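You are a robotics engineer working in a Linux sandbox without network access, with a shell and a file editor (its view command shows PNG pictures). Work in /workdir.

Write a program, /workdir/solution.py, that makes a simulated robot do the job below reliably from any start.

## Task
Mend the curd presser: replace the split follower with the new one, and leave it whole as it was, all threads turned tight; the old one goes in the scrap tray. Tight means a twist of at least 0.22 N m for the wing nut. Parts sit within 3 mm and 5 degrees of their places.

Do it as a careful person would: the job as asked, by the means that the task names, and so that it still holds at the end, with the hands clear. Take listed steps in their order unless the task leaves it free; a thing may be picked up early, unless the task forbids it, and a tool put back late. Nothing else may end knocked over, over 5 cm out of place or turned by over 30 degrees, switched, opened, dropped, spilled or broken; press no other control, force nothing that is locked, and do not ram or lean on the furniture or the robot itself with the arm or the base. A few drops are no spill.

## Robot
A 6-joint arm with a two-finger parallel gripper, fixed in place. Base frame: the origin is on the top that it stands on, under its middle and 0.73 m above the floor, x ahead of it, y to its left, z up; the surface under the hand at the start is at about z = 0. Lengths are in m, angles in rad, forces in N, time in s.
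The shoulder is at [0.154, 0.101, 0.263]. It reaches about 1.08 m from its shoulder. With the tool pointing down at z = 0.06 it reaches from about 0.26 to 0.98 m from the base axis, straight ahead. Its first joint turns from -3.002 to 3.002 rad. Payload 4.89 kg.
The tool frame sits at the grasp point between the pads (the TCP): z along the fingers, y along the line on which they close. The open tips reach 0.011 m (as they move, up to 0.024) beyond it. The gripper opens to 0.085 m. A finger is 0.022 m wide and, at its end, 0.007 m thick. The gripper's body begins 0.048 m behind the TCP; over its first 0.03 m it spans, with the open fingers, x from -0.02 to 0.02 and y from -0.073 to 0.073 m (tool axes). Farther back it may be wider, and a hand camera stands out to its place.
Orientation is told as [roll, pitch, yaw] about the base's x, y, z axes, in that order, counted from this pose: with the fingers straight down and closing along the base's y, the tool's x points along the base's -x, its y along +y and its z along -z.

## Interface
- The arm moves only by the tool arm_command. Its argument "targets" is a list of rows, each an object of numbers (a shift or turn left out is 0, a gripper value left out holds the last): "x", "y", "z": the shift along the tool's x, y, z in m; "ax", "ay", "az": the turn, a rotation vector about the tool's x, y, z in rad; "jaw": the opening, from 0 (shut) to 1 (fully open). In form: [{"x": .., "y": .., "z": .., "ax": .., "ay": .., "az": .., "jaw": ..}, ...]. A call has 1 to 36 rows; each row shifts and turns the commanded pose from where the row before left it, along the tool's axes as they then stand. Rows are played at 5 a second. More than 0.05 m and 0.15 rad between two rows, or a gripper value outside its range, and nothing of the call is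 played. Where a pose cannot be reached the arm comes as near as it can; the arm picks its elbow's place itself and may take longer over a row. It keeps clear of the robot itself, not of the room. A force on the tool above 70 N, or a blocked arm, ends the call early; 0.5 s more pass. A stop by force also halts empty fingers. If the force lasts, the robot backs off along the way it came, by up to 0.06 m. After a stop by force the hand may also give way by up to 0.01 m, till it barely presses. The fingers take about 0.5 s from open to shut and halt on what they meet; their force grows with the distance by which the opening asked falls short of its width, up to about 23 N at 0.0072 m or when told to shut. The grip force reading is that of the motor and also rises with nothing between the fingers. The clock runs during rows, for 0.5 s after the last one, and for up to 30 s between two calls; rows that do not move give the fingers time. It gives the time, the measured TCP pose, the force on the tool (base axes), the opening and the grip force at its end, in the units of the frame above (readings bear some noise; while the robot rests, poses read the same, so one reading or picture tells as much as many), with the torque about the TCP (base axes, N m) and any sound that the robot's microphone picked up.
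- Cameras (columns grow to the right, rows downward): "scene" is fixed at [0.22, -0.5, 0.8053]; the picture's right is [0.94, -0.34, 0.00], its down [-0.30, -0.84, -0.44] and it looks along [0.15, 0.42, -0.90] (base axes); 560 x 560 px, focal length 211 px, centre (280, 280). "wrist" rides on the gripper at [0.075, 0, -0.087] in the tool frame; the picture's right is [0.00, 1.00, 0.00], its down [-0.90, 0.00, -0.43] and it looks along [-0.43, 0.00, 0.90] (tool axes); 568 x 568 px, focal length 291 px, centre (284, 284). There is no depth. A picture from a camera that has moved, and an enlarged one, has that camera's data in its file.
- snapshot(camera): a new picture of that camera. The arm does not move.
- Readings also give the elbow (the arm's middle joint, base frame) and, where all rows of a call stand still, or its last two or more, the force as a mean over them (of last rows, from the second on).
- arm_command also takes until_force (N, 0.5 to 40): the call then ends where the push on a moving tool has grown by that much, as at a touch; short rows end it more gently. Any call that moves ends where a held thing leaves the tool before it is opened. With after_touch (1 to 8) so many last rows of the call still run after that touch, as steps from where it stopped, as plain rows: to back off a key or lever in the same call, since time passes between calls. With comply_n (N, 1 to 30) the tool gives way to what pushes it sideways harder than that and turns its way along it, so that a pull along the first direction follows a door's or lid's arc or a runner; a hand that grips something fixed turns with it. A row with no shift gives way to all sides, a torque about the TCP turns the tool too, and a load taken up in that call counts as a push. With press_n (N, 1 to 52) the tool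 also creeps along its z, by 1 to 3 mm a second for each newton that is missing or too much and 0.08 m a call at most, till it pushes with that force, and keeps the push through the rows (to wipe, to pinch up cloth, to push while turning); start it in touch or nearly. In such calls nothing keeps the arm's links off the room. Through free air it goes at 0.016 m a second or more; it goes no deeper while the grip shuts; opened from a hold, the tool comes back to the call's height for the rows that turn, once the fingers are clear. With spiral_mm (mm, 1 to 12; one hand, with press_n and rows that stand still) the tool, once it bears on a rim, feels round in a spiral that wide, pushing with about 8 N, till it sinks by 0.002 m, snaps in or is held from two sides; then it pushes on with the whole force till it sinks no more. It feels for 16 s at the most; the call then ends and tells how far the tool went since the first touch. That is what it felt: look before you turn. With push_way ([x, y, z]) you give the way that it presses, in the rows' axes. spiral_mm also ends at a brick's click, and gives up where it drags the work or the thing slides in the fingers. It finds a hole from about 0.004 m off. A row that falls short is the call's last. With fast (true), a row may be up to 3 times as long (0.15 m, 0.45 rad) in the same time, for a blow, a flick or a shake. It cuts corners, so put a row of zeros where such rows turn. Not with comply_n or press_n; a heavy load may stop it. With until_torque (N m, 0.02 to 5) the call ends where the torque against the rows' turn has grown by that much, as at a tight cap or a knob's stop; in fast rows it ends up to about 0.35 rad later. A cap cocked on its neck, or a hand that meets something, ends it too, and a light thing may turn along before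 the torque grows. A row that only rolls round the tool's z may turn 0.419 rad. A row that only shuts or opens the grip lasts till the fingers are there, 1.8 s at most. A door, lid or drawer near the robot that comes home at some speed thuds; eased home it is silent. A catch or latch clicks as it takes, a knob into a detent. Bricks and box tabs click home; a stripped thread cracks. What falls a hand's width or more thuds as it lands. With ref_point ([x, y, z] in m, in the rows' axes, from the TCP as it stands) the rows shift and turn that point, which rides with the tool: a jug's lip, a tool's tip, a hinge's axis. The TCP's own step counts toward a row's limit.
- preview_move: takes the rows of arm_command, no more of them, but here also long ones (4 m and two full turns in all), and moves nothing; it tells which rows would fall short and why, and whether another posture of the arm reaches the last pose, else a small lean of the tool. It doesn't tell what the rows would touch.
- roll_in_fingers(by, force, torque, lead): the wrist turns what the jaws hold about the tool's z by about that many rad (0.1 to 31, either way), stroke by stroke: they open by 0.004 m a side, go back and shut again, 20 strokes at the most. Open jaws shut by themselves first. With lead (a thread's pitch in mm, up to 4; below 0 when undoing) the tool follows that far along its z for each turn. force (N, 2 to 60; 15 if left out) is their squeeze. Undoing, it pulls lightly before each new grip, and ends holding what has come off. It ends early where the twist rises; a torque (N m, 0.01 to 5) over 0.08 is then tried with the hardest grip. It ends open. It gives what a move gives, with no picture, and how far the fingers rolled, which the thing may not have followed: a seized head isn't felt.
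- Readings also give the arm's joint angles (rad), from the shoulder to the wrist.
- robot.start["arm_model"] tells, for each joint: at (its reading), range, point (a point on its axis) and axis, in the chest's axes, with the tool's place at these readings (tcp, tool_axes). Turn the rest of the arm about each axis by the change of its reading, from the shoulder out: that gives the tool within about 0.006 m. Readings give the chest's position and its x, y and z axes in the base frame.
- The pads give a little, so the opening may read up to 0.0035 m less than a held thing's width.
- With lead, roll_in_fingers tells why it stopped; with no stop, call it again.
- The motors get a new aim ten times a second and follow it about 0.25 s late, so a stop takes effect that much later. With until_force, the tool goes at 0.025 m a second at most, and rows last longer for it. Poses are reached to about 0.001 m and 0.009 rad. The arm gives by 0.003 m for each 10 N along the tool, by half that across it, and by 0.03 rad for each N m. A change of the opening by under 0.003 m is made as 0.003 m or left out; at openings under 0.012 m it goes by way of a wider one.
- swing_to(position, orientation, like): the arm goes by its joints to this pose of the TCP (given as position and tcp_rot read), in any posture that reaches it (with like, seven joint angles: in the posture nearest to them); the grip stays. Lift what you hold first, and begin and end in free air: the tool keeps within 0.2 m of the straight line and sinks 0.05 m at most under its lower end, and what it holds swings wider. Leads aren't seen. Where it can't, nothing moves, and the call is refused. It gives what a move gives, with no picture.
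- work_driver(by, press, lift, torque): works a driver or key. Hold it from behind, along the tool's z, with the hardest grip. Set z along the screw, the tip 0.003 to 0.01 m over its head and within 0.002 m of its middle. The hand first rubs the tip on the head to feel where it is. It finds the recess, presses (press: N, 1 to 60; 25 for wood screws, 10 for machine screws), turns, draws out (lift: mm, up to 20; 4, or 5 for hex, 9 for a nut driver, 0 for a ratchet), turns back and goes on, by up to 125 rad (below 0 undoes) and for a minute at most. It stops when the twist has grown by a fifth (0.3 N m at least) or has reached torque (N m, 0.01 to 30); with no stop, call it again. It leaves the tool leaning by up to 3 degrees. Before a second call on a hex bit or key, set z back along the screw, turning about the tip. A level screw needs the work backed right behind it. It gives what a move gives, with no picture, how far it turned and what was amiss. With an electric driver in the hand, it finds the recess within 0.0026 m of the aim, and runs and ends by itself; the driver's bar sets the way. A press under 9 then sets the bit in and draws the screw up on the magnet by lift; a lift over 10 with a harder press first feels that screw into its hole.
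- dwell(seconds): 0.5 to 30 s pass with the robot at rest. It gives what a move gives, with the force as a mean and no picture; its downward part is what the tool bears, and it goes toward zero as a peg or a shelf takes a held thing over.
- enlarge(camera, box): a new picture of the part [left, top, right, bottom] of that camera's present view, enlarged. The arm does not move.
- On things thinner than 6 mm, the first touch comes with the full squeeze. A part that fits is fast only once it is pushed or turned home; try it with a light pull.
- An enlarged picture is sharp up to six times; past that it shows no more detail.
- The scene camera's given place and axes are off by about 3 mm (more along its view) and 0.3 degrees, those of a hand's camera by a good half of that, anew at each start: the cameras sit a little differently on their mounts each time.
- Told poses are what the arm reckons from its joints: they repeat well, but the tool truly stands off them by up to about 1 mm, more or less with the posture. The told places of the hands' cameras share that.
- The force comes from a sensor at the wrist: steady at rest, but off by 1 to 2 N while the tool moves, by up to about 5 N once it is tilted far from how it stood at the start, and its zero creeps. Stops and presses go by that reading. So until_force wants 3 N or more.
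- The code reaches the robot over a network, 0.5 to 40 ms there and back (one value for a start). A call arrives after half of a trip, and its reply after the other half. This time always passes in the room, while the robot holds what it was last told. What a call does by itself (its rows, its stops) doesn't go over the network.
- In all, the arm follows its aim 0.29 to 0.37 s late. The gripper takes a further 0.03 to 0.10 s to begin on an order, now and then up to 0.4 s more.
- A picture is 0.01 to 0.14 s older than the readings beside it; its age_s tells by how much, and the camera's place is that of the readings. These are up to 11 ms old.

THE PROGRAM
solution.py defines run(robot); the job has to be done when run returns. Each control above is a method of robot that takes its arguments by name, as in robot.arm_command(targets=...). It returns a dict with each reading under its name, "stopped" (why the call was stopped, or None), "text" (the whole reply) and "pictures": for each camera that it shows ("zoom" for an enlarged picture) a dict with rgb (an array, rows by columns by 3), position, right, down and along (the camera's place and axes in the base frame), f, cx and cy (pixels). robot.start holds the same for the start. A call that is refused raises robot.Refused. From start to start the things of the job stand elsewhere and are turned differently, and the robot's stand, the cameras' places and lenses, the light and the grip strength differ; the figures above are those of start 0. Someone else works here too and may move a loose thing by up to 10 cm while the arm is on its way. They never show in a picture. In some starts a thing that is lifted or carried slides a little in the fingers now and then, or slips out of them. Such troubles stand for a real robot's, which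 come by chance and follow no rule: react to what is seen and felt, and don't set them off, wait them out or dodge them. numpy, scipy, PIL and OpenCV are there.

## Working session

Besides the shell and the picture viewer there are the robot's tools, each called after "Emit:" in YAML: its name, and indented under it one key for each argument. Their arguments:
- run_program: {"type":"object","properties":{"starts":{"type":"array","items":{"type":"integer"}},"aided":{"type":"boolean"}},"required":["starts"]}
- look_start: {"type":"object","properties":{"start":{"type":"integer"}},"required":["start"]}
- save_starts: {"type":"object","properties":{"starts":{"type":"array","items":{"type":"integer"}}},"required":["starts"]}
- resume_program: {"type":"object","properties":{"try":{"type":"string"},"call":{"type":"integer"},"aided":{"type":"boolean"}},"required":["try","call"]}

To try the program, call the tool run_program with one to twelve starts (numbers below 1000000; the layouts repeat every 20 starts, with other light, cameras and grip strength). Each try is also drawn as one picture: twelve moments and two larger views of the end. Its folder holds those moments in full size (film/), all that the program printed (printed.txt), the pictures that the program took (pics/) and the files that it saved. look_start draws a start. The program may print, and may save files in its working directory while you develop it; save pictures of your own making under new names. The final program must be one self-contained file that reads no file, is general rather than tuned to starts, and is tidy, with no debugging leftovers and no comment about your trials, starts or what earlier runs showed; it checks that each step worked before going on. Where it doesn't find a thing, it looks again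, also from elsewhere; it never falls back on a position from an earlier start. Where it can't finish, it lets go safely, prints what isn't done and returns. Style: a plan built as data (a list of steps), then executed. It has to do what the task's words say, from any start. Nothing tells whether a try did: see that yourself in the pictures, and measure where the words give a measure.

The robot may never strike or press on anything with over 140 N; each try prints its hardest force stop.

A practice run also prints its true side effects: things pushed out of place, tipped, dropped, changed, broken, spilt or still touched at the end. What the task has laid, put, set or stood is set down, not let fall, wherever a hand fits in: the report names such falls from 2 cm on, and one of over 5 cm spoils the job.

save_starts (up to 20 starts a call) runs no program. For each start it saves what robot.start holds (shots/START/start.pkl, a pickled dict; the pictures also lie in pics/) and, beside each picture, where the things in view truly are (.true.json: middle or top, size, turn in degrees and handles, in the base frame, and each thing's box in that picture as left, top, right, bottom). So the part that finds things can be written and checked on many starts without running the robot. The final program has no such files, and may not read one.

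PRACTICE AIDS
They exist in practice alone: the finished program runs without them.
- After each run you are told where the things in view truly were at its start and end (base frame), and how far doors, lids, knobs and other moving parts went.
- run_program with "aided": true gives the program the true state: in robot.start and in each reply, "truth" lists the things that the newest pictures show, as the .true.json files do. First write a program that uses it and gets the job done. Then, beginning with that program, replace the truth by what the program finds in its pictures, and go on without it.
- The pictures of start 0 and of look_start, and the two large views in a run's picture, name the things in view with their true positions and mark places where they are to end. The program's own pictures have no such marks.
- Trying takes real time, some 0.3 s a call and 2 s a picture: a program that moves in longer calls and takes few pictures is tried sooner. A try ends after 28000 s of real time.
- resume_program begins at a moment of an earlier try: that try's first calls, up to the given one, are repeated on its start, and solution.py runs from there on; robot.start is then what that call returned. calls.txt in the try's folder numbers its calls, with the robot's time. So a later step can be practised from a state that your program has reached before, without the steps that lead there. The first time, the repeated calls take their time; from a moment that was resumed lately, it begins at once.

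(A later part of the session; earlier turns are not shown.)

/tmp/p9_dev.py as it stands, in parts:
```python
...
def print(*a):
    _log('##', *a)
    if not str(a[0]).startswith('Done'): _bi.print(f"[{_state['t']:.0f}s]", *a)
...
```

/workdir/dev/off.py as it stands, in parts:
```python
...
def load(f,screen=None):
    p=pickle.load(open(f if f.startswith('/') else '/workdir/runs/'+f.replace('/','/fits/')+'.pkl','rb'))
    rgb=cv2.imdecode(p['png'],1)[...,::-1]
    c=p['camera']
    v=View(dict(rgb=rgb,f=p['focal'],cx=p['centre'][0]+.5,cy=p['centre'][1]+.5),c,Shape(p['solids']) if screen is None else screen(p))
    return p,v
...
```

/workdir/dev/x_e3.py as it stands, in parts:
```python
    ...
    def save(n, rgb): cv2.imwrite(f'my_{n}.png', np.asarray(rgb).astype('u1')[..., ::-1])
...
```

Emit:
run_program:
  starts: [400,401,402,403,404,405,406,407,408,409]

```text
start 400: the program ran to its end; ended at 919 s after 862 calls; force stops 0; side effects: none; picture: runs/048_start400/film.png
truly, at the start (base frame, m): curd mould middle [0.3, -0.42, 0.062], turned -90.0 degrees; new follower middle [0.135, -0.546, 0.033], turned -158.0 degrees; cross bar middle [0.3, -0.42, 0.147], turned -90.0 degrees; wing nut middle [0.3, -0.335, 0.166], turned -90.0 degrees; wing nut middle [0.3, -0.505, 0.166], turned -90.0 degrees; split follower middle [0.3, -0.42, 0.105], turned -90.0 degrees; scrap top [0.405, -0.15, 0.004], turned -90.0 degrees; scrap tray middle [0.405, -0.15, 0.015], turned -90.0 degrees
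truly, at the end (base frame, m): curd mould middle [0.3, -0.42, 0.061], turned -90.0 degrees; new follower middle [0.299, -0.42, 0.105], turned -130.0 degrees; cross bar middle [0.301, -0.421, 0.147], turned -90.0 degrees; wing nut middle [0.3, -0.335, 0.166], turned 56.0 degrees; wing nut middle [0.3, -0.505, 0.166], turned 52.0 degrees; leaflet middle [0.507, -0.759, 0.133], turned -91.0 degrees
Done: find the presser, the tray and the new follower.
Done: unscrew the near nut.
Done: lay the near nut aside.
Done: unscrew the far nut.
Done: lay the far nut aside.
Done: lay the cross bar aside.
Done: put the split follower in the scrap tray.
Done: put the new follower in the mould.
Done: put the cross bar on the studs.
Done: put the far nut on its stud.
Done: screw the far nut down.
Done: put the near nut on its stud.
Done: screw the near nut down.
  it holds 0.58 N m
Done: tighten the near nut.
  it holds 0.54 N m
Done: tighten the far nut.
Done: check the presser.
Done: lift the hand clear.

start 401: the program ran to its end; ended at 948 s after 1280 calls; force stops 0; side effects: none; picture: runs/048_start401/film.png
truly, at the start (base frame, m): curd mould middle [0.25, -0.47, 0.062], turned -90.0 degrees; new follower middle [0.121, -0.676, 0.033], turned 158.0 degrees; cross bar middle [0.25, -0.47, 0.147], turned -90.0 degrees; wing nut middle [0.25, -0.385, 0.166], turned -90.0 degrees; wing nut middle [0.25, -0.555, 0.166], turned -90.0 degrees; split follower middle [0.25, -0.47, 0.105], turned -90.0 degrees; scrap top [0.355, -0.2, 0.004], turned -90.0 degrees
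truly, at the end (base frame, m): curd mould middle [0.25, -0.47, 0.061], turned -90.0 degrees; new follower middle [0.25, -0.471, 0.105], turned -153.0 degrees; cross bar middle [0.25, -0.471, 0.147], turned -90.0 degrees; wing nut middle [0.25, -0.385, 0.166], turned -129.0 degrees; wing nut middle [0.25, -0.555, 0.166], turned -114.0 degrees; split follower middle [0.356, -0.2, 0.037], turned -90.0 degrees; scrap top [0.355, -0.2, 0.004], turned -90.0 degrees; leaflet middle [0.496, -0.774, 0.133], turned -99.0 degrees
Done: find the presser, the tray and the new follower.
Done: unscrew the near nut.
Done: lay the near nut aside.
Done: unscrew the far nut.
Done: lay the far nut aside.
Done: lay the cross bar aside.
Done: put the split follower in the scrap tray.
Done: put the new follower in the mould.
Done: put the cross bar on the studs.
Done: put the far nut on its stud.
Done: screw the far nut down.
Done: put the near nut on its stud.
Done: screw the near nut down.
  it holds 0.55 N m
Done: tighten the near nut.
  it holds 0.54 N m
Done: tighten the far nut.
Done: check the presser.
Done: lift the hand clear.

start 402: the program ran to its end; ended at 909 s after 1248 calls; force stops 0; side effects: none; picture: runs/048_start402/film.png
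truly, at the start (base frame, m): curd mould middle [0.2, -0.57, 0.062], turned -90.0 degrees; new follower middle [0.178, -0.83, 0.033], turned 125.0 degrees; cross bar middle [0.2, -0.57, 0.147], turned -90.0 degrees; wing nut middle [0.2, -0.485, 0.166], turned -90.0 degrees; wing nut middle [0.2, -0.655, 0.166], turned -90.0 degrees; split follower middle [0.2, -0.57, 0.105], turned -90.0 degrees; scrap top [0.305, -0.3, 0.004], turned -90.0 degrees
truly, at the end (base frame, m): curd mould middle [0.2, -0.57, 0.061], turned -90.0 degrees; new follower middle [0.199, -0.571, 0.105], turned 126.0 degrees; cross bar middle [0.2, -0.57, 0.147], turned -90.0 degrees; wing nut middle [0.2, -0.485, 0.166], turned -126.0 degrees; wing nut middle [0.2, -0.655, 0.166], turned -119.0 degrees; split follower middle [0.305, -0.299, 0.037], turned -90.0 degrees; scrap top [0.305, -0.3, 0.004], turned -90.0 degrees; leaflet middle [0.432, -0.891, 0.133], turned -99.0 degrees
Done: find the presser, the tray and the new follower.
Done: unscrew the near nut.
Done: lay the near nut aside.
Done: unscrew the far nut.
Done: lay the far nut aside.
Done: lay the cross bar aside.
Done: put the split follower in the scrap tray.
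Done: put the new follower in the mould.
Done: put the cross bar on the studs.
Done: put the far nut on its stud.
Done: screw the far nut down.
Done: put the near nut on its stud.
Done: screw the near nut down.
  it holds 0.53 N m
Done: tighten the near nut.
  it holds 0.53 N m
Done: tighten the far nut.
Done: check the presser.
Done: lift the hand clear.

start 403: the program ran to its end; ended at 918 s after 987 calls; force stops 0; side effects: none; picture: runs/048_start403/film.png
truly, at the start (base frame, m): curd mould middle [0.25, -0.42, 0.062], turned -90.0 degrees; new follower middle [0.23, -0.65, 0.033], turned 169.0 degrees; cross bar middle [0.25, -0.42, 0.147], turned -90.0 degrees; wing nut middle [0.25, -0.335, 0.166], turned -90.0 degrees; wing nut middle [0.25, -0.505, 0.166], turned -90.0 degrees; split follower middle [0.25, -0.42, 0.105], turned -90.0 degrees; scrap top [0.355, -0.15, 0.004], turned -90.0 degrees
truly, at the end (base frame, m): curd mould middle [0.25, -0.42, 0.061], turned -90.0 degrees; new follower middle [0.251, -0.421, 0.105], turned 121.0 degrees; cross bar middle [0.25, -0.42, 0.147], turned -91.0 degrees; wing nut middle [0.25, -0.335, 0.166], turned 53.0 degrees; wing nut middle [0.25, -0.505, 0.166], turned -126.0 degrees; split follower middle [0.356, -0.15, 0.037], turned -90.0 degrees; scrap top [0.355, -0.15, 0.004], turned -90.0 degrees; leaflet middle [0.516, -0.596, 0.133], turned -84.0 degrees
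Done: find the presser, the tray and the new follower.
Done: unscrew the near nut.
Done: lay the near nut aside.
Done: unscrew the far nut.
Done: lay the far nut aside.
Done: lay the cross bar aside.
Done: put the split follower in the scrap tray.
Done: put the new follower in the mould.
Done: put the cross bar on the studs.
Done: put the far nut on its stud.
Done: screw the far nut down.
Done: put the near nut on its stud.
Done: screw the near nut down.
  it holds 0.69 N m
Done: tighten the near nut.
  it holds 0.59 N m
Done: tighten the far nut.
Done: check the presser.
Done: lift the hand clear.

start 404: the program ran to its end; ended at 942 s after 812 calls; force stops 0; side effects: none; picture: runs/048_start404/film.png
truly, at the start (base frame, m): curd mould middle [0.3, -0.52, 0.062], turned -90.0 degrees; new follower middle [0.205, -0.75, 0.033], turned 0.0 degrees; cross bar middle [0.3, -0.52, 0.147], turned -90.0 degrees; wing nut middle [0.3, -0.435, 0.166], turned -90.0 degrees; wing nut middle [0.3, -0.605, 0.166], turned -90.0 degrees; split follower middle [0.3, -0.52, 0.105], turned -90.0 degrees; scrap top [0.405, -0.25, 0.004], turned -90.0 degrees; leaflet middle [0.512, -0.791, 0.133], turned -90.0 degrees
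truly, at the end (base frame, m): curd mould middle [0.3, -0.52, 0.061], turned -90.0 degrees; new follower middle [0.301, -0.521, 0.105], turned 2.0 degrees; cross bar middle [0.3, -0.52, 0.147], turned -90.0 degrees; wing nut middle [0.3, -0.435, 0.166], turned -118.0 degrees; wing nut middle [0.3, -0.605, 0.166], turned -128.0 degrees; split follower middle [0.405, -0.25, 0.037], turned -90.0 degrees; scrap top [0.405, -0.25, 0.004], turned -90.0 degrees; leaflet middle [0.512, -0.791, 0.133], turned -90.0 degrees
Done: find the presser, the tray and the new follower.
Done: unscrew the near nut.
Done: lay the near nut aside.
Done: unscrew the far nut.
  it slipped from the fingers
Done: lay the far nut aside.
Done: lay the cross bar aside.
Done: put the split follower in the scrap tray.
  it slipped from the fingers
Done: put the new follower in the mould.
Done: put the cross bar on the studs.
Done: put the far nut on its stud.
Done: screw the far nut down.
Done: put the near nut on its stud.
Done: screw the near nut down.
  it holds 0.52 N m
Done: tighten the near nut.
  it holds 0.63 N m
Done: tighten the far nut.
Done: check the presser.
Done: lift the hand clear.

start 405: the program ran to its end; ended at 905 s after 770 calls; force stops 0; side effects: none; picture: runs/048_start405/film.png
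truly, at the start (base frame, m): curd mould middle [0.3, -0.52, 0.062], turned -90.0 degrees; new follower middle [0.217, -0.822, 0.033], turned -50.0 degrees; cross bar middle [0.3, -0.52, 0.147], turned -90.0 degrees; wing nut middle [0.3, -0.435, 0.166], turned -90.0 degrees; wing nut middle [0.3, -0.605, 0.166], turned -90.0 degrees; split follower middle [0.3, -0.52, 0.105], turned -90.0 degrees; scrap top [0.405, -0.25, 0.004], turned -90.0 degrees
truly, at the end (base frame, m): curd mould middle [0.3, -0.52, 0.061], turned -90.0 degrees; new follower middle [0.3, -0.521, 0.105], turned -52.0 degrees; cross bar middle [0.299, -0.521, 0.147], turned -90.0 degrees; wing nut middle [0.3, -0.435, 0.166], turned 55.0 degrees; wing nut middle [0.3, -0.605, 0.166], turned -123.0 degrees; leaflet middle [0.547, -0.81, 0.133], turned -73.0 degrees
Done: find the presser, the tray and the new follower.
Done: unscrew the near nut.
Done: lay the near nut aside.
Done: unscrew the far nut.
Done: lay the far nut aside.
Done: lay the cross bar aside.
Done: put the split follower in the scrap tray.
Done: put the new follower in the mould.
Done: put the cross bar on the studs.
Done: put the far nut on its stud.
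Done: screw the far nut down.
Done: put the near nut on its stud.
Done: screw the near nut down.
  it holds 0.50 N m
Done: tighten the near nut.
  it holds 0.53 N m
Done: tighten the far nut.
Done: check the presser.
Done: lift the hand clear.

start 406: the program ran to its end; ended at 899 s after 728 calls; force stops 0; side effects: none; picture: runs/048_start406/film.png
truly, at the start (base frame, m): curd mould middle [0.57, 0.2, 0.062], turned 0.0 degrees; new follower middle [0.811, 0.202, 0.033], turned -72.0 degrees; cross bar middle [0.57, 0.2, 0.147], turned 0.0 degrees; wing nut middle [0.485, 0.2, 0.166], turned 0.0 degrees; wing nut middle [0.655, 0.2, 0.166], turned 0.0 degrees; split follower middle [0.57, 0.2, 0.105], turned 0.0 degrees; scrap top [0.3, 0.305, 0.004], turned 0.0 degrees
truly, at the end (base frame, m): curd mould middle [0.57, 0.2, 0.061], turned 0.0 degrees; new follower middle [0.57, 0.2, 0.105], turned -99.0 degrees; cross bar middle [0.57, 0.2, 0.147], turned 0.0 degrees; wing nut middle [0.485, 0.2, 0.166], turned 151.0 degrees; wing nut middle [0.655, 0.2, 0.166], turned -36.0 degrees; split follower middle [0.299, 0.305, 0.037], turned 0.0 degrees; scrap top [0.3, 0.305, 0.004], turned 0.0 degrees; leaflet middle [0.888, 0.467, 0.133], turned 7.0 degrees
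Done: find the presser, the tray and the new follower.
Done: unscrew the near nut.
Done: lay the near nut aside.
Done: unscrew the far nut.
Done: lay the far nut aside.
Done: lay the cross bar aside.
Done: put the split follower in the scrap tray.
Done: put the new follower in the mould.
Done: put the cross bar on the studs.
Done: put the far nut on its stud.
Done: screw the far nut down.
Done: put the near nut on its stud.
Done: screw the near nut down.
  it holds 0.51 N m
Done: tighten the near nut.
  it holds 0.60 N m
Done: tighten the far nut.
Done: check the presser.
Done: lift the hand clear.

start 407: the program ran to its end; ended at 938 s after 910 calls; force stops 0; side effects: none; picture: runs/048_start407/film.png
truly, at the start (base frame, m): curd mould middle [0.25, -0.52, 0.062], turned -90.0 degrees; new follower middle [0.225, -0.781, 0.033], turned 170.0 degrees; cross bar middle [0.25, -0.52, 0.147], turned -90.0 degrees; wing nut middle [0.25, -0.435, 0.166], turned -90.0 degrees; wing nut middle [0.25, -0.605, 0.166], turned -90.0 degrees; split follower middle [0.25, -0.52, 0.105], turned -90.0 degrees; scrap top [0.355, -0.25, 0.004], turned -90.0 degrees
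truly, at the end (base frame, m): curd mould middle [0.25, -0.52, 0.061], turned -90.0 degrees; new follower middle [0.25, -0.521, 0.105], turned 168.0 degrees; cross bar middle [0.25, -0.521, 0.147], turned -91.0 degrees; wing nut middle [0.25, -0.435, 0.166], turned -122.0 degrees; wing nut middle [0.25, -0.605, 0.166], turned -123.0 degrees; split follower middle [0.356, -0.251, 0.037], turned -90.0 degrees; scrap top [0.355, -0.25, 0.004], turned -90.0 degrees; leaflet middle [0.521, -0.736, 0.133], turned -97.0 degrees
Done: find the presser, the tray and the new follower.
Done: unscrew the near nut.
Done: lay the near nut aside.
Done: unscrew the far nut.
Done: lay the far nut aside.
Done: lay the cross bar aside.
Done: put the split follower in the scrap tray.
Done: put the new follower in the mould.
Done: put the cross bar on the studs.
Done: put the far nut on its stud.
Done: screw the far nut down.
Done: put the near nut on its stud.
Done: screw the near nut down.
  it holds 0.54 N m
Done: tighten the near nut.
  it holds 0.53 N m
Done: tighten the far nut.
Done: check the presser.
Done: lift the hand clear.

start 408: the program ran to its end; ended at 906 s after 770 calls; force stops 0; side effects: none; picture: runs/048_start408/film.png
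truly, at the start (base frame, m): curd mould middle [0.3, -0.52, 0.062], turned -90.0 degrees; new follower middle [0.296, -0.768, 0.033], turned -22.0 degrees; cross bar middle [0.3, -0.52, 0.147], turned -90.0 degrees; wing nut middle [0.3, -0.435, 0.166], turned -90.0 degrees; wing nut middle [0.3, -0.605, 0.166], turned -90.0 degrees; split follower middle [0.3, -0.52, 0.105], turned -90.0 degrees; scrap top [0.405, -0.25, 0.004], turned -90.0 degrees
truly, at the end (base frame, m): curd mould middle [0.3, -0.52, 0.061], turned -90.0 degrees; new follower middle [0.3, -0.52, 0.105], turned -51.0 degrees; cross bar middle [0.3, -0.521, 0.147], turned -90.0 degrees; wing nut middle [0.3, -0.435, 0.166], turned -119.0 degrees; wing nut middle [0.3, -0.605, 0.166], turned -129.0 degrees; leaflet middle [0.54, -0.866, 0.133], turned -73.0 degrees
Done: find the presser, the tray and the new follower.
Done: unscrew the near nut.
Done: lay the near nut aside.
Done: unscrew the far nut.
Done: lay the far nut aside.
Done: lay the cross bar aside.
Done: put the split follower in the scrap tray.
Done: put the new follower in the mould.
Done: put the cross bar on the studs.
Done: put the far nut on its stud.
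Done: screw the far nut down.
Done: put the near nut on its stud.
Done: screw the near nut down.
  it holds 0.52 N m
Done: tighten the near nut.
  it holds 0.53 N m
Done: tighten the far nut.
Done: check the presser.
Done: lift the hand clear.

start 409: the program ran to its end; ended at 919 s after 1039 calls; force stops 0; side effects: none; picture: runs/048_start409/film.png
truly, at the start (base frame, m): curd mould middle [0.25, -0.52, 0.062], turned -90.0 degrees; new follower middle [0.167, -0.843, 0.033], turned 116.0 degrees; cross bar middle [0.25, -0.52, 0.147], turned -90.0 degrees; wing nut middle [0.25, -0.435, 0.166], turned -90.0 degrees; wing nut middle [0.25, -0.605, 0.166], turned -90.0 degrees; split follower middle [0.25, -0.52, 0.105], turned -90.0 degrees; scrap top [0.355, -0.25, 0.004], turned -90.0 degrees
truly, at the end (base frame, m): curd mould middle [0.25, -0.52, 0.061], turned -90.0 degrees; new follower middle [0.249, -0.52, 0.105], turned 117.0 degrees; cross bar middle [0.25, -0.52, 0.147], turned -90.0 degrees; wing nut middle [0.25, -0.435, 0.166], turned 61.0 degrees; wing nut middle [0.25, -0.605, 0.166], turned 55.0 degrees; split follower middle [0.356, -0.25, 0.037], turned -90.0 degrees; scrap top [0.355, -0.25, 0.004], turned -90.0 degrees; leaflet middle [0.554, -0.738, 0.133], turned -90.0 degrees
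Done: find the presser, the tray and the new follower.
Done: unscrew the near nut.
Done: lay the near nut aside.
Done: unscrew the far nut.
Done: lay the far nut aside.
Done: lay the cross bar aside.
Done: put the split follower in the scrap tray.
Done: put the new follower in the mould.
Done: put the cross bar on the studs.
Done: put the far nut on its stud.
Done: screw the far nut down.
Done: put the near nut on its stud.
Done: screw the near nut down.
  it holds 0.53 N m
Done: tighten the near nut.
  it holds 0.51 N m
Done: tighten the far nut.
Done: check the presser.
Done: lift the hand clear.
```

View /workdir/runs/048_start400/film.png

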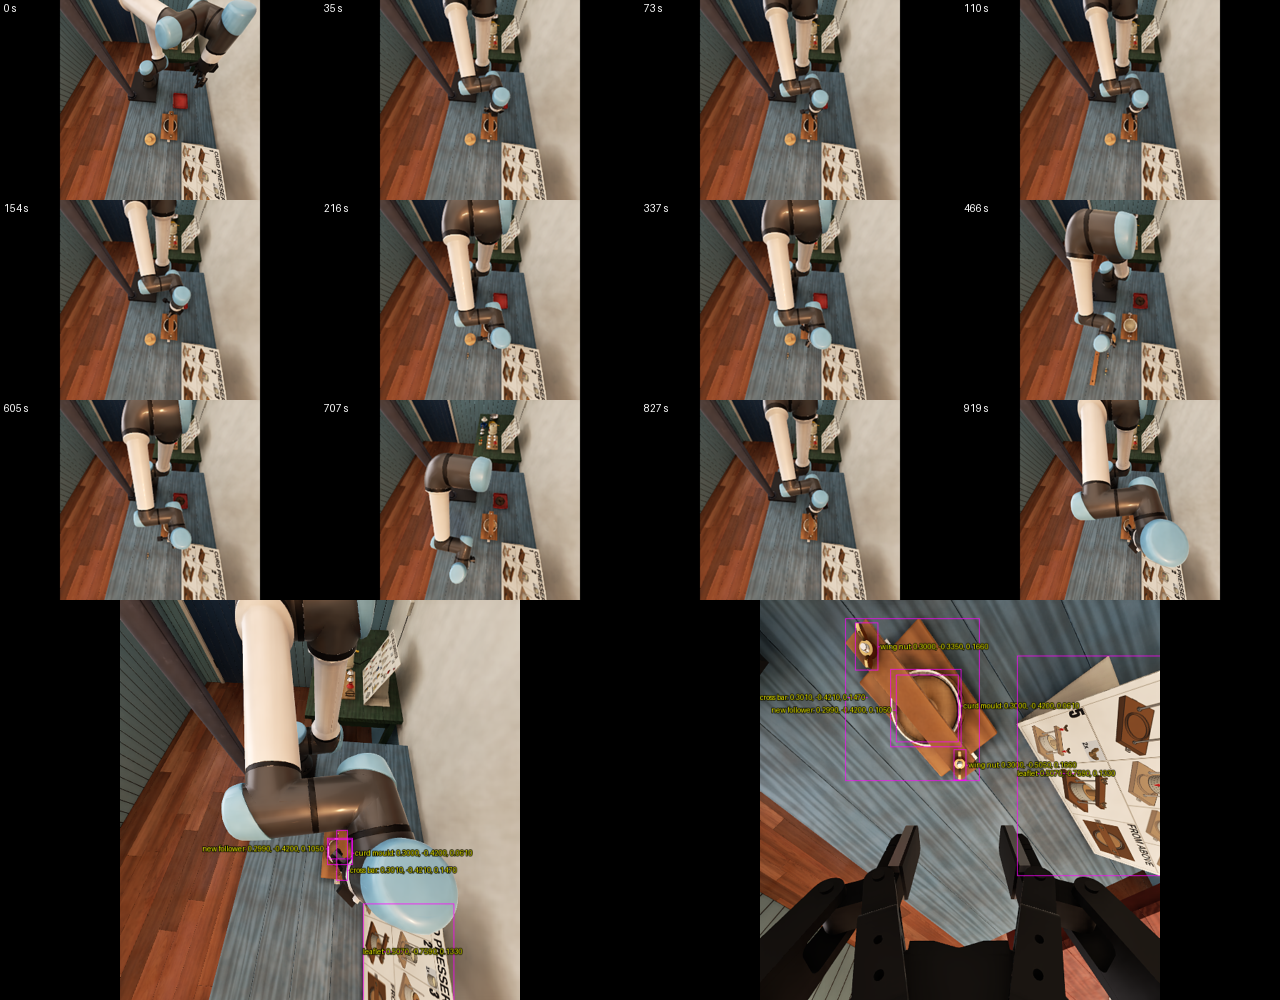

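View /workdir/runs/048_start404/film.png

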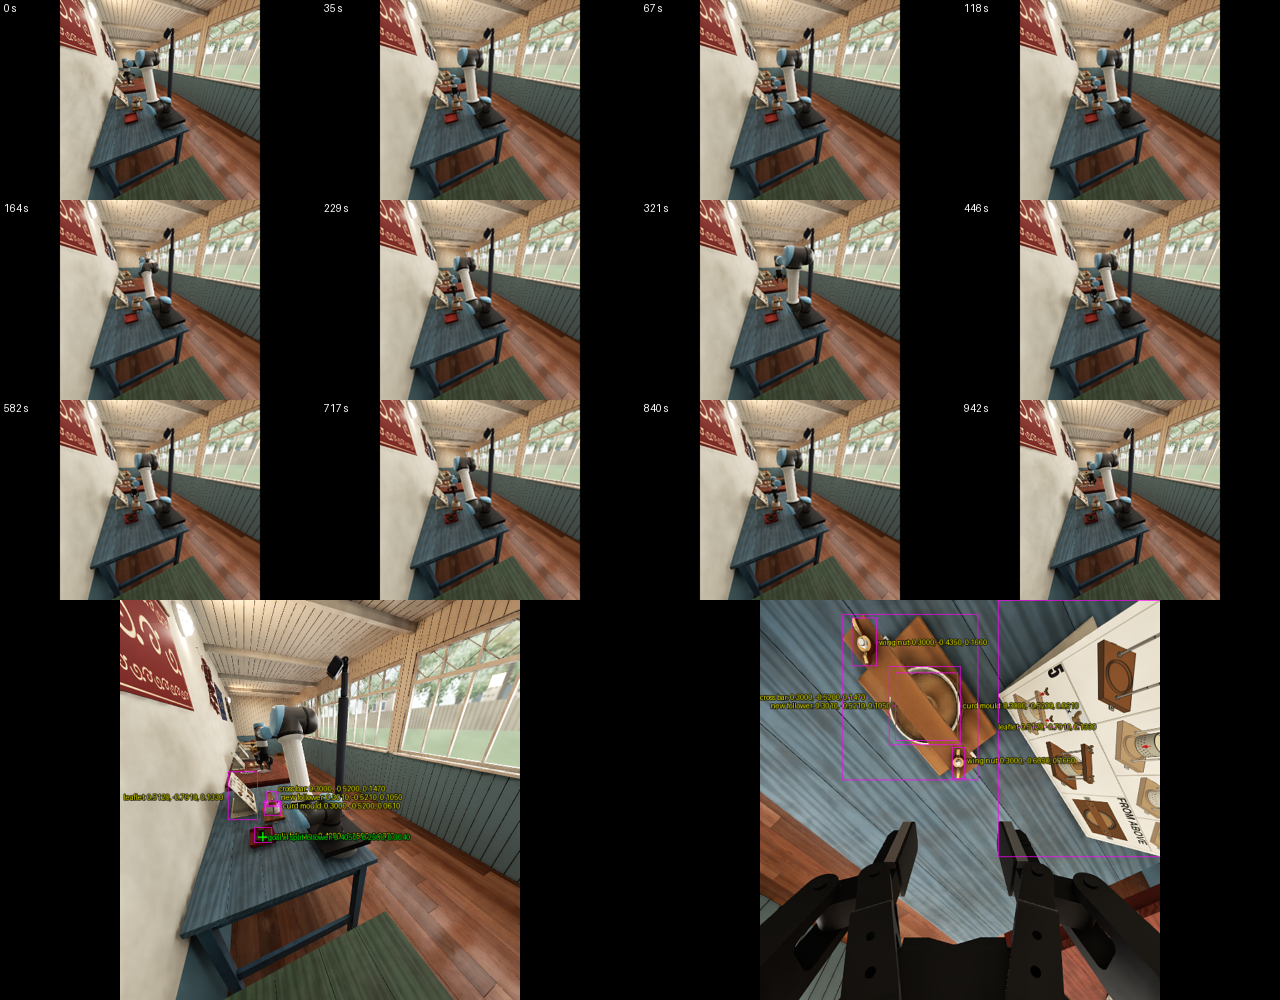

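```bash
cd /workdir; ls runs/048_start405 runs/048_start405/film; ls runs/048_start405/pics | tail -4; cmp solution.py dev/final_v1.py && echo same; cat dev/leaf.py | head -20
```

```text
runs/048_start405:
calls.txt
film
film.png
pics
printed.txt
solution.py

runs/048_start405/film:
00_0s.png
01_34s.png
02_69s.png
03_106s.png
04_156s.png
05_218s.png
06_304s.png
07_421s.png
08_577s.png
09_676s.png
10_791s.png
11_905s.png
819_zoom.json
819_zoom.png
825_zoom.json
825_zoom.png
same
import sys,glob,pickle,re,numpy as np
for d in sorted(sum((glob.glob(f'/workdir/runs/{a}') for a in sys.argv[1:]),[])):
    seq=[]
    for f in sorted(glob.glob(d+'/fits/*.pkl'),key=lambda f:int(f.split('/')[-1][:-4])):
        p=pickle.load(open(f,'rb'))
        for t in p['truth'] or []:
            if 'leaflet' in t['name']:
                s=(tuple(np.round(np.array(t['centre'])*1e3).astype(int).tolist()),t['yaw'])
                if not seq or seq[-1][1]!=s: seq.append((p['n'],s,p['who'].split('.')[0]))
    print(d.split('/')[-1],len(seq),seq[:1],seq[1:2],seq[2:][-1:])
```

```bash
cd /workdir; python - <<'EOF'
from PIL import Image, ImageDraw
import glob
rows=[]
for s in (400,405,408):
    fs=sorted(glob.glob(f'runs/048_start{s}/film/*.png'))
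    row=Image.new('RGB',(4*380,380))
    for i,k in enumerate((0,7,9,10)):
        im=Image.open(fs[k]).convert('RGB'); w,h=im.size
        im=im.crop((int(w*.25),int(h*.3),int(w*.85),int(h*.9))).resize((380,380),Image.LANCZOS)
        ImageDraw.Draw(im).text((4,4),f"{s} {fs[k].split('/')[-1]}",fill='yellow')
        row.paste(im,(380*i,0))
    rows.append(row)
o=Image.new('RGB',(1520,1140))
for i,r in enumerate(rows): o.paste(r,(0,380*i))
o.save('/tmp/chk_tray.png')
EOF
cd dev; python - <<'EOF'
# leaflet's first true place for each layout, from the aided logs
import glob,pickle,numpy as np,re
seen={}
for d in sorted(glob.glob('/workdir/runs/0[34]*_start*')):
    s=int(d.split('start')[1])%20
    if s>9 or s in seen: continue
    for f in sorted(glob.glob(d+'/fits/*.pkl'))[:25]:
        L=[t for t in pickle.load(open(f,'rb'))['truth'] or [] if 'leaflet' in t['name']]
        if L: seen[s]=(d.split('/')[-1],np.round(L[0]['centre'],3).tolist(),L[0]['yaw']); break
for s in sorted(seen): print(s,seen[s])
EOF
```

```text
0 ('030_start0', [0.507, -0.759, 0.133], -91.0)
1 ('030_start1', [0.496, -0.774, 0.133], -99.0)
2 ('030_start2', [0.432, -0.891, 0.133], -99.0)
3 ('030_start3', [0.516, -0.596, 0.133], -84.0)
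4 ('030_start4', [0.512, -0.791, 0.133], -90.0)
5 ('030_start5', [0.547, -0.81, 0.133], -73.0)
6 ('030_start6', [0.888, 0.466, 0.133], 7.0)
7 ('030_start7', [0.521, -0.736, 0.133], -97.0)
8 ('030_start8', [0.54, -0.866, 0.133], -73.0)
9 ('030_start9', [0.554, -0.738, 0.133], -90.0)
```

View /tmp/chk_tray.png

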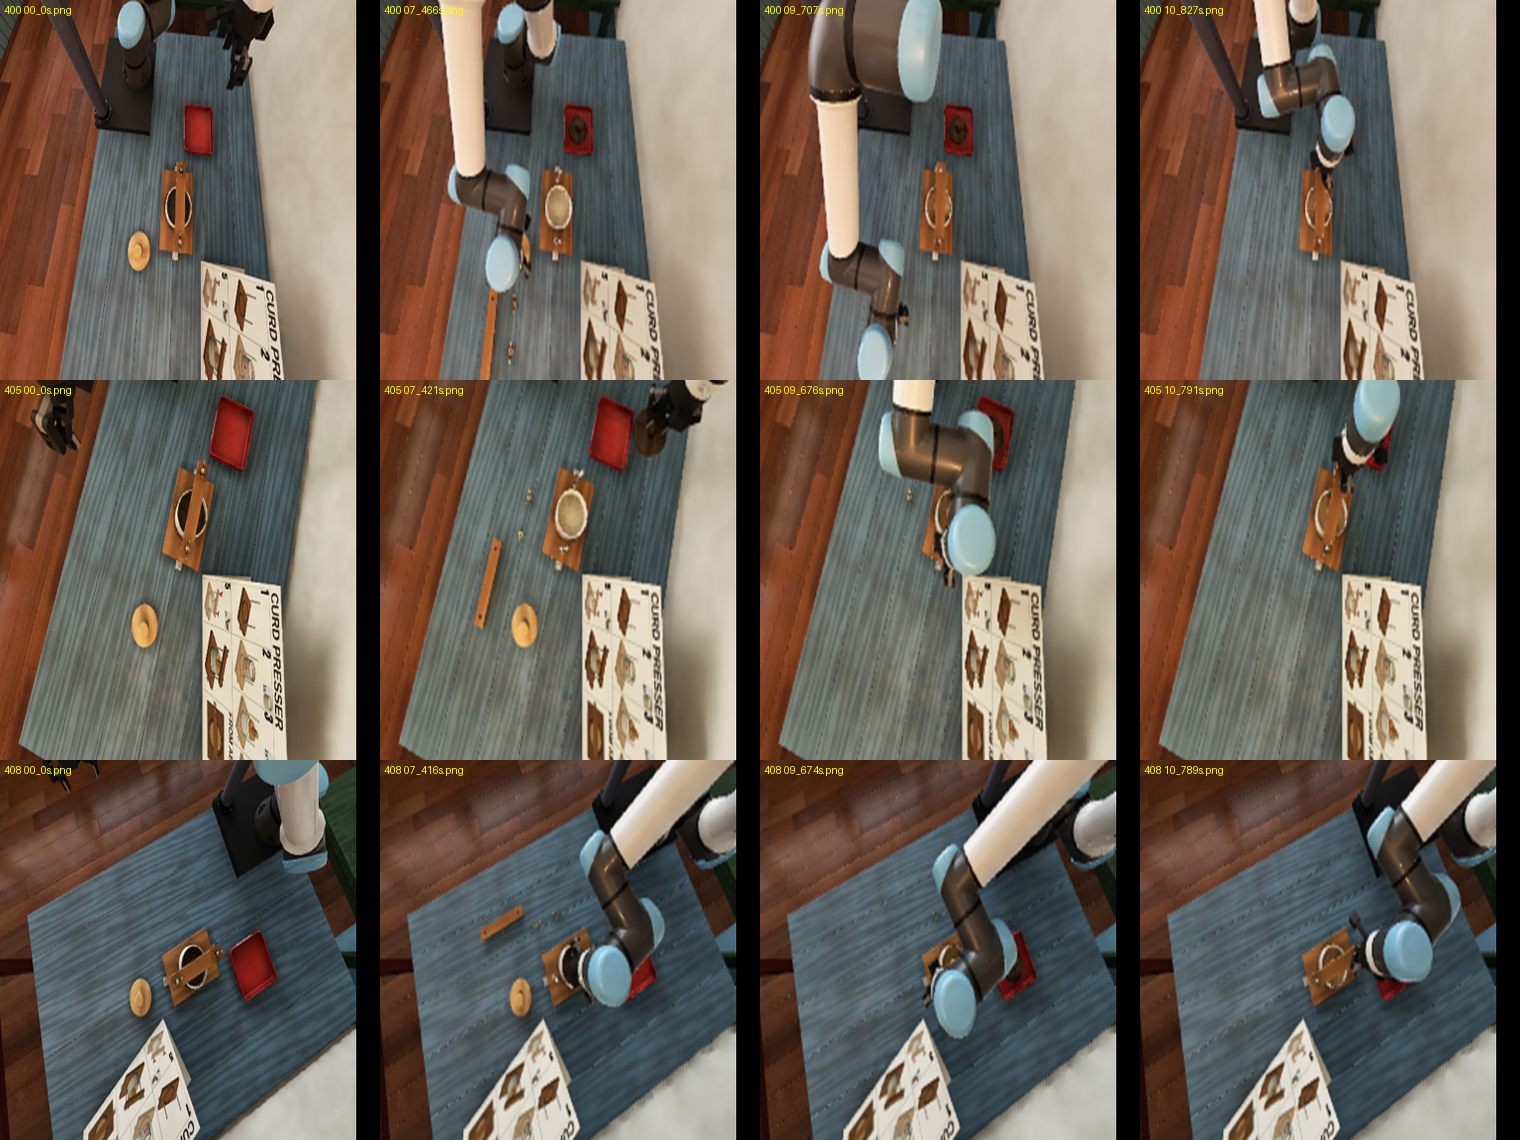

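```bash
cd /workdir; cat > dev/traypic.py <<'EOF'
import sys,glob,json,numpy as np
from PIL import Image, ImageDraw
out=[]
for d in sys.argv[1:]:
    best=None
    for f in sorted(glob.glob(f'/workdir/runs/{d}/pics/*.png'),key=lambda f:int(f.split('/')[-1].split('_')[0])):
        a=np.asarray(Image.open(f).convert('RGB')).astype(float)
        r=((a[...,0]-a[...,1])/(a.sum(-1)+30)>0.36).mean()
        if r>0.08: best=f
    im=Image.open(best).convert('RGB').resize((400,400)); ImageDraw.Draw(im).text((4,4),d+' '+best.split('/')[-1],fill='yellow'); out.append(im)
o=Image.new('RGB',(400*len(out),400))
for i,im in enumerate(out): o.paste(im,(400*i,0))
o.save('/tmp/tray2.png')
EOF
python dev/traypic.py 048_start400 048_start405 048_start408
```

```text
(no output)
```

View /tmp/tray2.png

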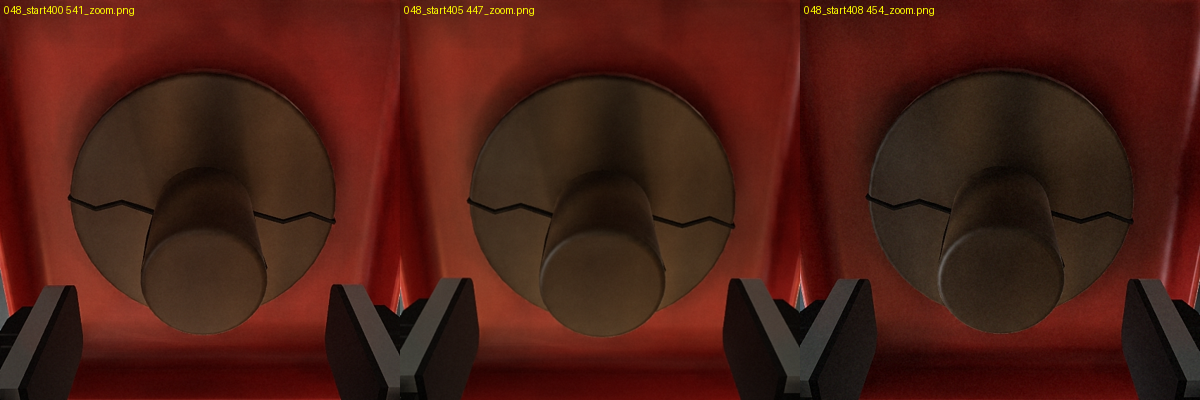

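Emit:
run_program:
  starts: [410,411,412,413,414,415,416,417,418,419]

```text
start 410: the program ran to its end; ended at 963 s after 859 calls; force stops 0; side effects: none; picture: runs/049_start410/film.png
truly, at the start (base frame, m): curd mould middle [0.25, -0.52, 0.062], turned -90.0 degrees; new follower middle [0.255, -0.801, 0.033], turned 163.0 degrees; cross bar middle [0.25, -0.52, 0.147], turned -90.0 degrees; wing nut middle [0.25, -0.435, 0.166], turned -90.0 degrees; wing nut middle [0.25, -0.605, 0.166], turned -90.0 degrees; split follower middle [0.25, -0.52, 0.105], turned -90.0 degrees; scrap top [0.355, -0.25, 0.004], turned -90.0 degrees
truly, at the end (base frame, m): curd mould middle [0.25, -0.52, 0.061], turned -90.0 degrees; new follower middle [0.25, -0.52, 0.105], turned 159.0 degrees; cross bar middle [0.25, -0.52, 0.147], turned -90.0 degrees; wing nut middle [0.25, -0.435, 0.166], turned -123.0 degrees; wing nut middle [0.25, -0.605, 0.166], turned -125.0 degrees; split follower middle [0.357, -0.25, 0.037], turned -90.0 degrees; scrap top [0.355, -0.25, 0.004], turned -90.0 degrees; leaflet middle [0.521, -0.753, 0.133], turned -90.0 degrees
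Done: find the presser, the tray and the new follower.
Done: unscrew the near nut.
Done: lay the near nut aside.
Done: unscrew the far nut.
Done: lay the far nut aside.
Done: lay the cross bar aside.
Done: put the split follower in the scrap tray.
Done: put the new follower in the mould.
Done: put the cross bar on the studs.
Done: put the far nut on its stud.
Done: screw the far nut down.
Done: put the near nut on its stud.
Done: screw the near nut down.
  it holds 0.51 N m
Done: tighten the near nut.
  it holds 0.60 N m
Done: tighten the far nut.
Done: check the presser.
Done: lift the hand clear.

start 411: the program ran to its end; ended at 950 s after 947 calls; force stops 0; side effects: none; picture: runs/049_start411/film.png
truly, at the start (base frame, m): curd mould middle [0.25, -0.42, 0.062], turned -90.0 degrees; new follower middle [0.248, -0.658, 0.033], turned -62.0 degrees; cross bar middle [0.25, -0.42, 0.147], turned -90.0 degrees; wing nut middle [0.25, -0.335, 0.166], turned -90.0 degrees; wing nut middle [0.25, -0.505, 0.166], turned -90.0 degrees; split follower middle [0.25, -0.42, 0.105], turned -90.0 degrees; scrap top [0.355, -0.15, 0.004], turned -90.0 degrees
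truly, at the end (base frame, m): curd mould middle [0.25, -0.42, 0.061], turned -90.0 degrees; new follower middle [0.251, -0.42, 0.105], turned -113.0 degrees; cross bar middle [0.25, -0.42, 0.147], turned -90.0 degrees; wing nut middle [0.25, -0.335, 0.166], turned -129.0 degrees; wing nut middle [0.25, -0.505, 0.166], turned -123.0 degrees; leaflet middle [0.54, -0.684, 0.133], turned -85.0 degrees
Done: find the presser, the tray and the new follower.
Done: unscrew the near nut.
Done: lay the near nut aside.
Done: unscrew the far nut.
Done: lay the far nut aside.
Done: lay the cross bar aside.
Done: put the split follower in the scrap tray.
Done: put the new follower in the mould.
Done: put the cross bar on the studs.
Done: put the far nut on its stud.
Done: screw the far nut down.
Done: put the near nut on its stud.
Done: screw the near nut down.
  it holds 0.54 N m
Done: tighten the near nut.
  it holds 0.51 N m
Done: tighten the far nut.
Done: check the presser.
Done: lift the hand clear.

start 412: the program ran to its end; ended at 934 s after 760 calls; force stops 0; side effects: none; picture: runs/049_start412/film.png
truly, at the start (base frame, m): curd mould middle [0.3, -0.52, 0.062], turned -90.0 degrees; new follower middle [0.326, -0.786, 0.033], turned -83.0 degrees; cross bar middle [0.3, -0.52, 0.147], turned -90.0 degrees; wing nut middle [0.3, -0.435, 0.166], turned -90.0 degrees; wing nut middle [0.3, -0.605, 0.166], turned -90.0 degrees; split follower middle [0.3, -0.52, 0.105], turned -90.0 degrees; scrap top [0.405, -0.25, 0.004], turned -90.0 degrees; scrap tray middle [0.405, -0.25, 0.015], turned -90.0 degrees
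truly, at the end (base frame, m): curd mould middle [0.3, -0.52, 0.061], turned -90.0 degrees; new follower middle [0.3, -0.521, 0.105], turned -92.0 degrees; cross bar middle [0.3, -0.52, 0.147], turned -91.0 degrees; wing nut middle [0.3, -0.435, 0.166], turned -124.0 degrees; wing nut middle [0.3, -0.605, 0.166], turned -124.0 degrees; split follower middle [0.407, -0.25, 0.037], turned -90.0 degrees; leaflet middle [0.548, -0.726, 0.133], turned -85.0 degrees
Done: find the presser, the tray and the new follower.
Done: unscrew the near nut.
Done: lay the near nut aside.
Done: unscrew the far nut.
Done: lay the far nut aside.
Done: lay the cross bar aside.
Done: put the split follower in the scrap tray.
Done: put the new follower in the mould.
Done: put the cross bar on the studs.
Done: put the far nut on its stud.
Done: screw the far nut down.
Done: put the near nut on its stud.
Done: screw the near nut down.
  it holds 0.51 N m
Done: tighten the near nut.
  it holds 0.55 N m
Done: tighten the far nut.
Done: check the presser.
Done: lift the hand clear.

start 413: the program ran to its end; ended at 936 s after 903 calls; force stops 0; side effects: none; picture: runs/049_start413/film.png
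truly, at the start (base frame, m): curd mould middle [0.25, -0.57, 0.062], turned -90.0 degrees; new follower middle [0.195, -0.875, 0.033], turned -162.0 degrees; cross bar middle [0.25, -0.57, 0.147], turned -90.0 degrees; wing nut middle [0.25, -0.485, 0.166], turned -90.0 degrees; wing nut middle [0.25, -0.655, 0.166], turned -90.0 degrees; split follower middle [0.25, -0.57, 0.105], turned -90.0 degrees; scrap top [0.355, -0.3, 0.004], turned -90.0 degrees
truly, at the end (base frame, m): curd mould middle [0.25, -0.57, 0.061], turned -90.0 degrees; new follower middle [0.25, -0.572, 0.105], turned -162.0 degrees; cross bar middle [0.25, -0.57, 0.147], turned -90.0 degrees; wing nut middle [0.25, -0.485, 0.166], turned 56.0 degrees; wing nut middle [0.25, -0.655, 0.166], turned -122.0 degrees; leaflet middle [0.48, -0.761, 0.133], turned -79.0 degrees
Done: find the presser, the tray and the new follower.
Done: unscrew the near nut.
Done: lay the near nut aside.
Done: unscrew the far nut.
Done: lay the far nut aside.
Done: lay the cross bar aside.
Done: put the split follower in the scrap tray.
Done: put the new follower in the mould.
Done: put the cross bar on the studs.
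Done: put the far nut on its stud.
Done: screw the far nut down.
Done: put the near nut on its stud.
Done: screw the near nut down.
  it holds 0.52 N m
Done: tighten the near nut.
  it holds 0.52 N m
Done: tighten the far nut.
Done: check the presser.
Done: lift the hand clear.

start 414: the program ran to its end; ended at 987 s after 832 calls; force stops 0; side effects: none; picture: runs/049_start414/film.png
truly, at the start (base frame, m): curd mould middle [0.3, -0.52, 0.062], turned -90.0 degrees; new follower middle [0.259, -0.803, 0.033], turned 82.0 degrees; cross bar middle [0.3, -0.52, 0.147], turned -90.0 degrees; wing nut middle [0.3, -0.605, 0.166], turned -90.0 degrees; split follower middle [0.3, -0.52, 0.105], turned -90.0 degrees; scrap top [0.405, -0.25, 0.004], turned -90.0 degrees; scrap tray middle [0.405, -0.25, 0.015], turned -90.0 degrees
truly, at the end (base frame, m): curd mould middle [0.3, -0.52, 0.061], turned -90.0 degrees; new follower middle [0.3, -0.52, 0.105], turned 78.0 degrees; cross bar middle [0.3, -0.52, 0.147], turned -90.0 degrees; wing nut middle [0.3, -0.435, 0.166], turned -122.0 degrees; wing nut middle [0.3, -0.605, 0.166], turned -128.0 degrees; split follower middle [0.407, -0.25, 0.037], turned -90.0 degrees; scrap top [0.405, -0.25, 0.004], turned -90.0 degrees; leaflet middle [0.53, -0.763, 0.133], turned -103.0 degrees
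Done: find the presser, the tray and the new follower.
Done: unscrew the near nut.
Done: lay the near nut aside.
Done: unscrew the far nut.
Done: lay the far nut aside.
  it slipped from the fingers
  it slipped from the fingers
Done: lay the cross bar aside.
Done: put the split follower in the scrap tray.
Done: put the new follower in the mould.
Done: put the cross bar on the studs.
Done: put the far nut on its stud.
Done: screw the far nut down.
Done: put the near nut on its stud.
Done: screw the near nut down.
  it holds 0.50 N m
Done: tighten the near nut.
  it holds 0.57 N m
Done: tighten the far nut.
Done: check the presser.
Done: lift the hand clear.

start 415: the program ran to its end; ended at 939 s after 1230 calls; force stops 0; side effects: none; picture: runs/049_start415/film.png
truly, at the start (base frame, m): curd mould middle [0.2, -0.57, 0.062], turned -90.0 degrees; new follower middle [0.117, -0.785, 0.033], turned 59.0 degrees; cross bar middle [0.2, -0.57, 0.147], turned -90.0 degrees; wing nut middle [0.2, -0.485, 0.166], turned -90.0 degrees; wing nut middle [0.2, -0.655, 0.166], turned -90.0 degrees; split follower middle [0.2, -0.57, 0.105], turned -90.0 degrees; scrap top [0.305, -0.3, 0.004], turned -90.0 degrees; scrap tray middle [0.305, -0.3, 0.015], turned -90.0 degrees
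truly, at the end (base frame, m): curd mould middle [0.2, -0.57, 0.061], turned -90.0 degrees; new follower middle [0.2, -0.57, 0.105], turned 41.0 degrees; cross bar middle [0.2, -0.57, 0.147], turned -90.0 degrees; wing nut middle [0.2, -0.485, 0.166], turned -117.0 degrees; wing nut middle [0.2, -0.655, 0.166], turned -126.0 degrees; split follower middle [0.306, -0.298, 0.037], turned -90.0 degrees; scrap top [0.305, -0.3, 0.004], turned -90.0 degrees; leaflet middle [0.486, -0.807, 0.133], turned -94.0 degrees
Done: find the presser, the tray and the new follower.
Done: unscrew the near nut.
Done: lay the near nut aside.
Done: unscrew the far nut.
Done: lay the far nut aside.
Done: lay the cross bar aside.
Done: put the split follower in the scrap tray.
Done: put the new follower in the mould.
Done: put the cross bar on the studs.
Done: put the far nut on its stud.
Done: screw the far nut down.
Done: put the near nut on its stud.
Done: screw the near nut down.
  it holds 0.50 N m
Done: tighten the near nut.
  it holds 0.54 N m
Done: tighten the far nut.
Done: check the presser.
Done: lift the hand clear.

start 416: the program ran to its end; ended at 1035 s after 867 calls; force stops 0; side effects: none; picture: runs/049_start416/film.png
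truly, at the start (base frame, m): curd mould middle [0.3, -0.47, 0.062], turned -90.0 degrees; new follower middle [0.22, -0.672, 0.033], turned 91.0 degrees; cross bar middle [0.3, -0.47, 0.147], turned -90.0 degrees; wing nut middle [0.3, -0.385, 0.166], turned -90.0 degrees; wing nut middle [0.3, -0.555, 0.166], turned -90.0 degrees; split follower middle [0.3, -0.47, 0.105], turned -90.0 degrees; scrap top [0.405, -0.2, 0.004], turned -90.0 degrees
truly, at the end (base frame, m): curd mould middle [0.3, -0.47, 0.061], turned -90.0 degrees; new follower middle [0.3, -0.471, 0.105], turned 40.0 degrees; cross bar middle [0.301, -0.471, 0.147], turned -90.0 degrees; wing nut middle [0.3, -0.385, 0.166], turned -119.0 degrees; wing nut middle [0.3, -0.555, 0.166], turned -126.0 degrees; leaflet middle [0.577, -0.731, 0.133], turned -87.0 degrees
Done: find the presser, the tray and the new follower.
Done: unscrew the near nut.
Done: lay the near nut aside.
Done: unscrew the far nut.
Done: lay the far nut aside.
Done: lay the cross bar aside.
Done: put the split follower in the scrap tray.
  it slipped from the fingers
Done: put the new follower in the mould.
  it slipped from the fingers
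Done: put the cross bar on the studs.
Done: put the far nut on its stud.
Done: screw the far nut down.
Done: put the near nut on its stud.
Done: screw the near nut down.
  it holds 0.52 N m
Done: tighten the near nut.
  it holds 0.53 N m
Done: tighten the far nut.
Done: check the presser.
Done: lift the hand clear.

start 417: the program ran to its end; ended at 992 s after 1256 calls; force stops 0; side effects: none; picture: runs/049_start417/film.png
truly, at the start (base frame, m): curd mould middle [0.2, -0.57, 0.062], turned -90.0 degrees; new follower middle [0.153, -0.817, 0.033], turned -51.0 degrees; cross bar middle [0.2, -0.57, 0.147], turned -90.0 degrees; wing nut middle [0.2, -0.485, 0.166], turned -90.0 degrees; wing nut middle [0.2, -0.655, 0.166], turned -90.0 degrees; split follower middle [0.2, -0.57, 0.105], turned -90.0 degrees; scrap top [0.305, -0.3, 0.004], turned -90.0 degrees
truly, at the end (base frame, m): curd mould middle [0.2, -0.57, 0.061], turned -90.0 degrees; new follower middle [0.2, -0.569, 0.105], turned -49.0 degrees; cross bar middle [0.2, -0.57, 0.147], turned -91.0 degrees; wing nut middle [0.2, -0.485, 0.166], turned -126.0 degrees; wing nut middle [0.2, -0.655, 0.166], turned -124.0 degrees; split follower middle [0.307, -0.299, 0.037], turned -90.0 degrees; leaflet middle [0.393, -0.893, 0.133], turned -81.0 degrees
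Done: find the presser, the tray and the new follower.
Done: unscrew the near nut.
Done: lay the near nut aside.
Done: unscrew the far nut.
Done: lay the far nut aside.
Done: lay the cross bar aside.
Done: put the split follower in the scrap tray.
Done: put the new follower in the mould.
Done: put the cross bar on the studs.
Done: put the far nut on its stud.
Done: screw the far nut down.
Done: put the near nut on its stud.
Done: screw the near nut down.
  it holds 0.57 N m
Done: tighten the near nut.
  it holds 0.55 N m
Done: tighten the far nut.
Done: check the presser.
Done: lift the hand clear.

start 418: the program ran to its end; ended at 913 s after 766 calls; force stops 0; side effects: none; picture: runs/049_start418/film.png
truly, at the start (base frame, m): curd mould middle [0.3, -0.52, 0.062], turned -90.0 degrees; new follower middle [0.161, -0.732, 0.033], turned 147.0 degrees; cross bar middle [0.3, -0.52, 0.147], turned -90.0 degrees; wing nut middle [0.3, -0.435, 0.166], turned -90.0 degrees; wing nut middle [0.3, -0.605, 0.166], turned -90.0 degrees; split follower middle [0.3, -0.52, 0.105], turned -90.0 degrees; scrap top [0.405, -0.25, 0.004], turned -90.0 degrees
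truly, at the end (base frame, m): curd mould middle [0.3, -0.52, 0.061], turned -90.0 degrees; new follower middle [0.3, -0.521, 0.105], turned 149.0 degrees; cross bar middle [0.3, -0.521, 0.147], turned -90.0 degrees; wing nut middle [0.3, -0.435, 0.166], turned -126.0 degrees; wing nut middle [0.3, -0.605, 0.166], turned -124.0 degrees; split follower middle [0.406, -0.251, 0.037], turned -90.0 degrees; leaflet middle [0.501, -0.89, 0.133], turned -91.0 degrees
Done: find the presser, the tray and the new follower.
Done: unscrew the near nut.
Done: lay the near nut aside.
Done: unscrew the far nut.
Done: lay the far nut aside.
Done: lay the cross bar aside.
Done: put the split follower in the scrap tray.
Done: put the new follower in the mould.
Done: put the cross bar on the studs.
Done: put the far nut on its stud.
Done: screw the far nut down.
Done: put the near nut on its stud.
Done: screw the near nut down.
  it holds 0.59 N m
Done: tighten the near nut.
  it holds 0.60 N m
Done: tighten the far nut.
Done: check the presser.
Done: lift the hand clear.

start 419: the program ran to its end; ended at 1194 s after 903 calls; force stops 0; side effects: none; picture: runs/049_start419/film.png
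truly, at the start (base frame, m): curd mould middle [0.3, -0.52, 0.062], turned -90.0 degrees; new follower middle [0.187, -0.71, 0.033], turned -114.0 degrees; cross bar middle [0.3, -0.52, 0.147], turned -90.0 degrees; wing nut middle [0.3, -0.435, 0.166], turned -90.0 degrees; wing nut middle [0.3, -0.605, 0.166], turned -90.0 degrees; split follower middle [0.3, -0.52, 0.105], turned -90.0 degrees; scrap top [0.405, -0.25, 0.004], turned -90.0 degrees
truly, at the end (base frame, m): curd mould middle [0.3, -0.52, 0.061], turned -91.0 degrees; new follower middle [0.3, -0.521, 0.105], turned -136.0 degrees; cross bar middle [0.3, -0.521, 0.147], turned -90.0 degrees; wing nut middle [0.3, -0.435, 0.166], turned -121.0 degrees; wing nut middle [0.3, -0.605, 0.166], turned -124.0 degrees; split follower middle [0.406, -0.25, 0.037], turned -94.0 degrees; scrap top [0.405, -0.25, 0.004], turned -90.0 degrees; leaflet middle [0.51, -0.821, 0.133], turned -88.0 degrees
Done: find the presser, the tray and the new follower.
Done: unscrew the near nut.
Done: lay the near nut aside.
Done: unscrew the far nut.
Done: lay the far nut aside.
  it slipped from the fingers
Done: lay the cross bar aside.
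  it slipped from the fingers
Done: put the split follower in the scrap tray.
Done: put the new follower in the mould.
  it slipped from the fingers
Done: put the cross bar on the studs.
Done: put the far nut on its stud.
Done: screw the far nut down.
Done: put the near nut on its stud.
Done: screw the near nut down.
  it holds 0.58 N m
Done: tighten the near nut.
  it holds 0.57 N m
Done: tighten the far nut.
Done: check the presser.
Done: lift the hand clear.
```

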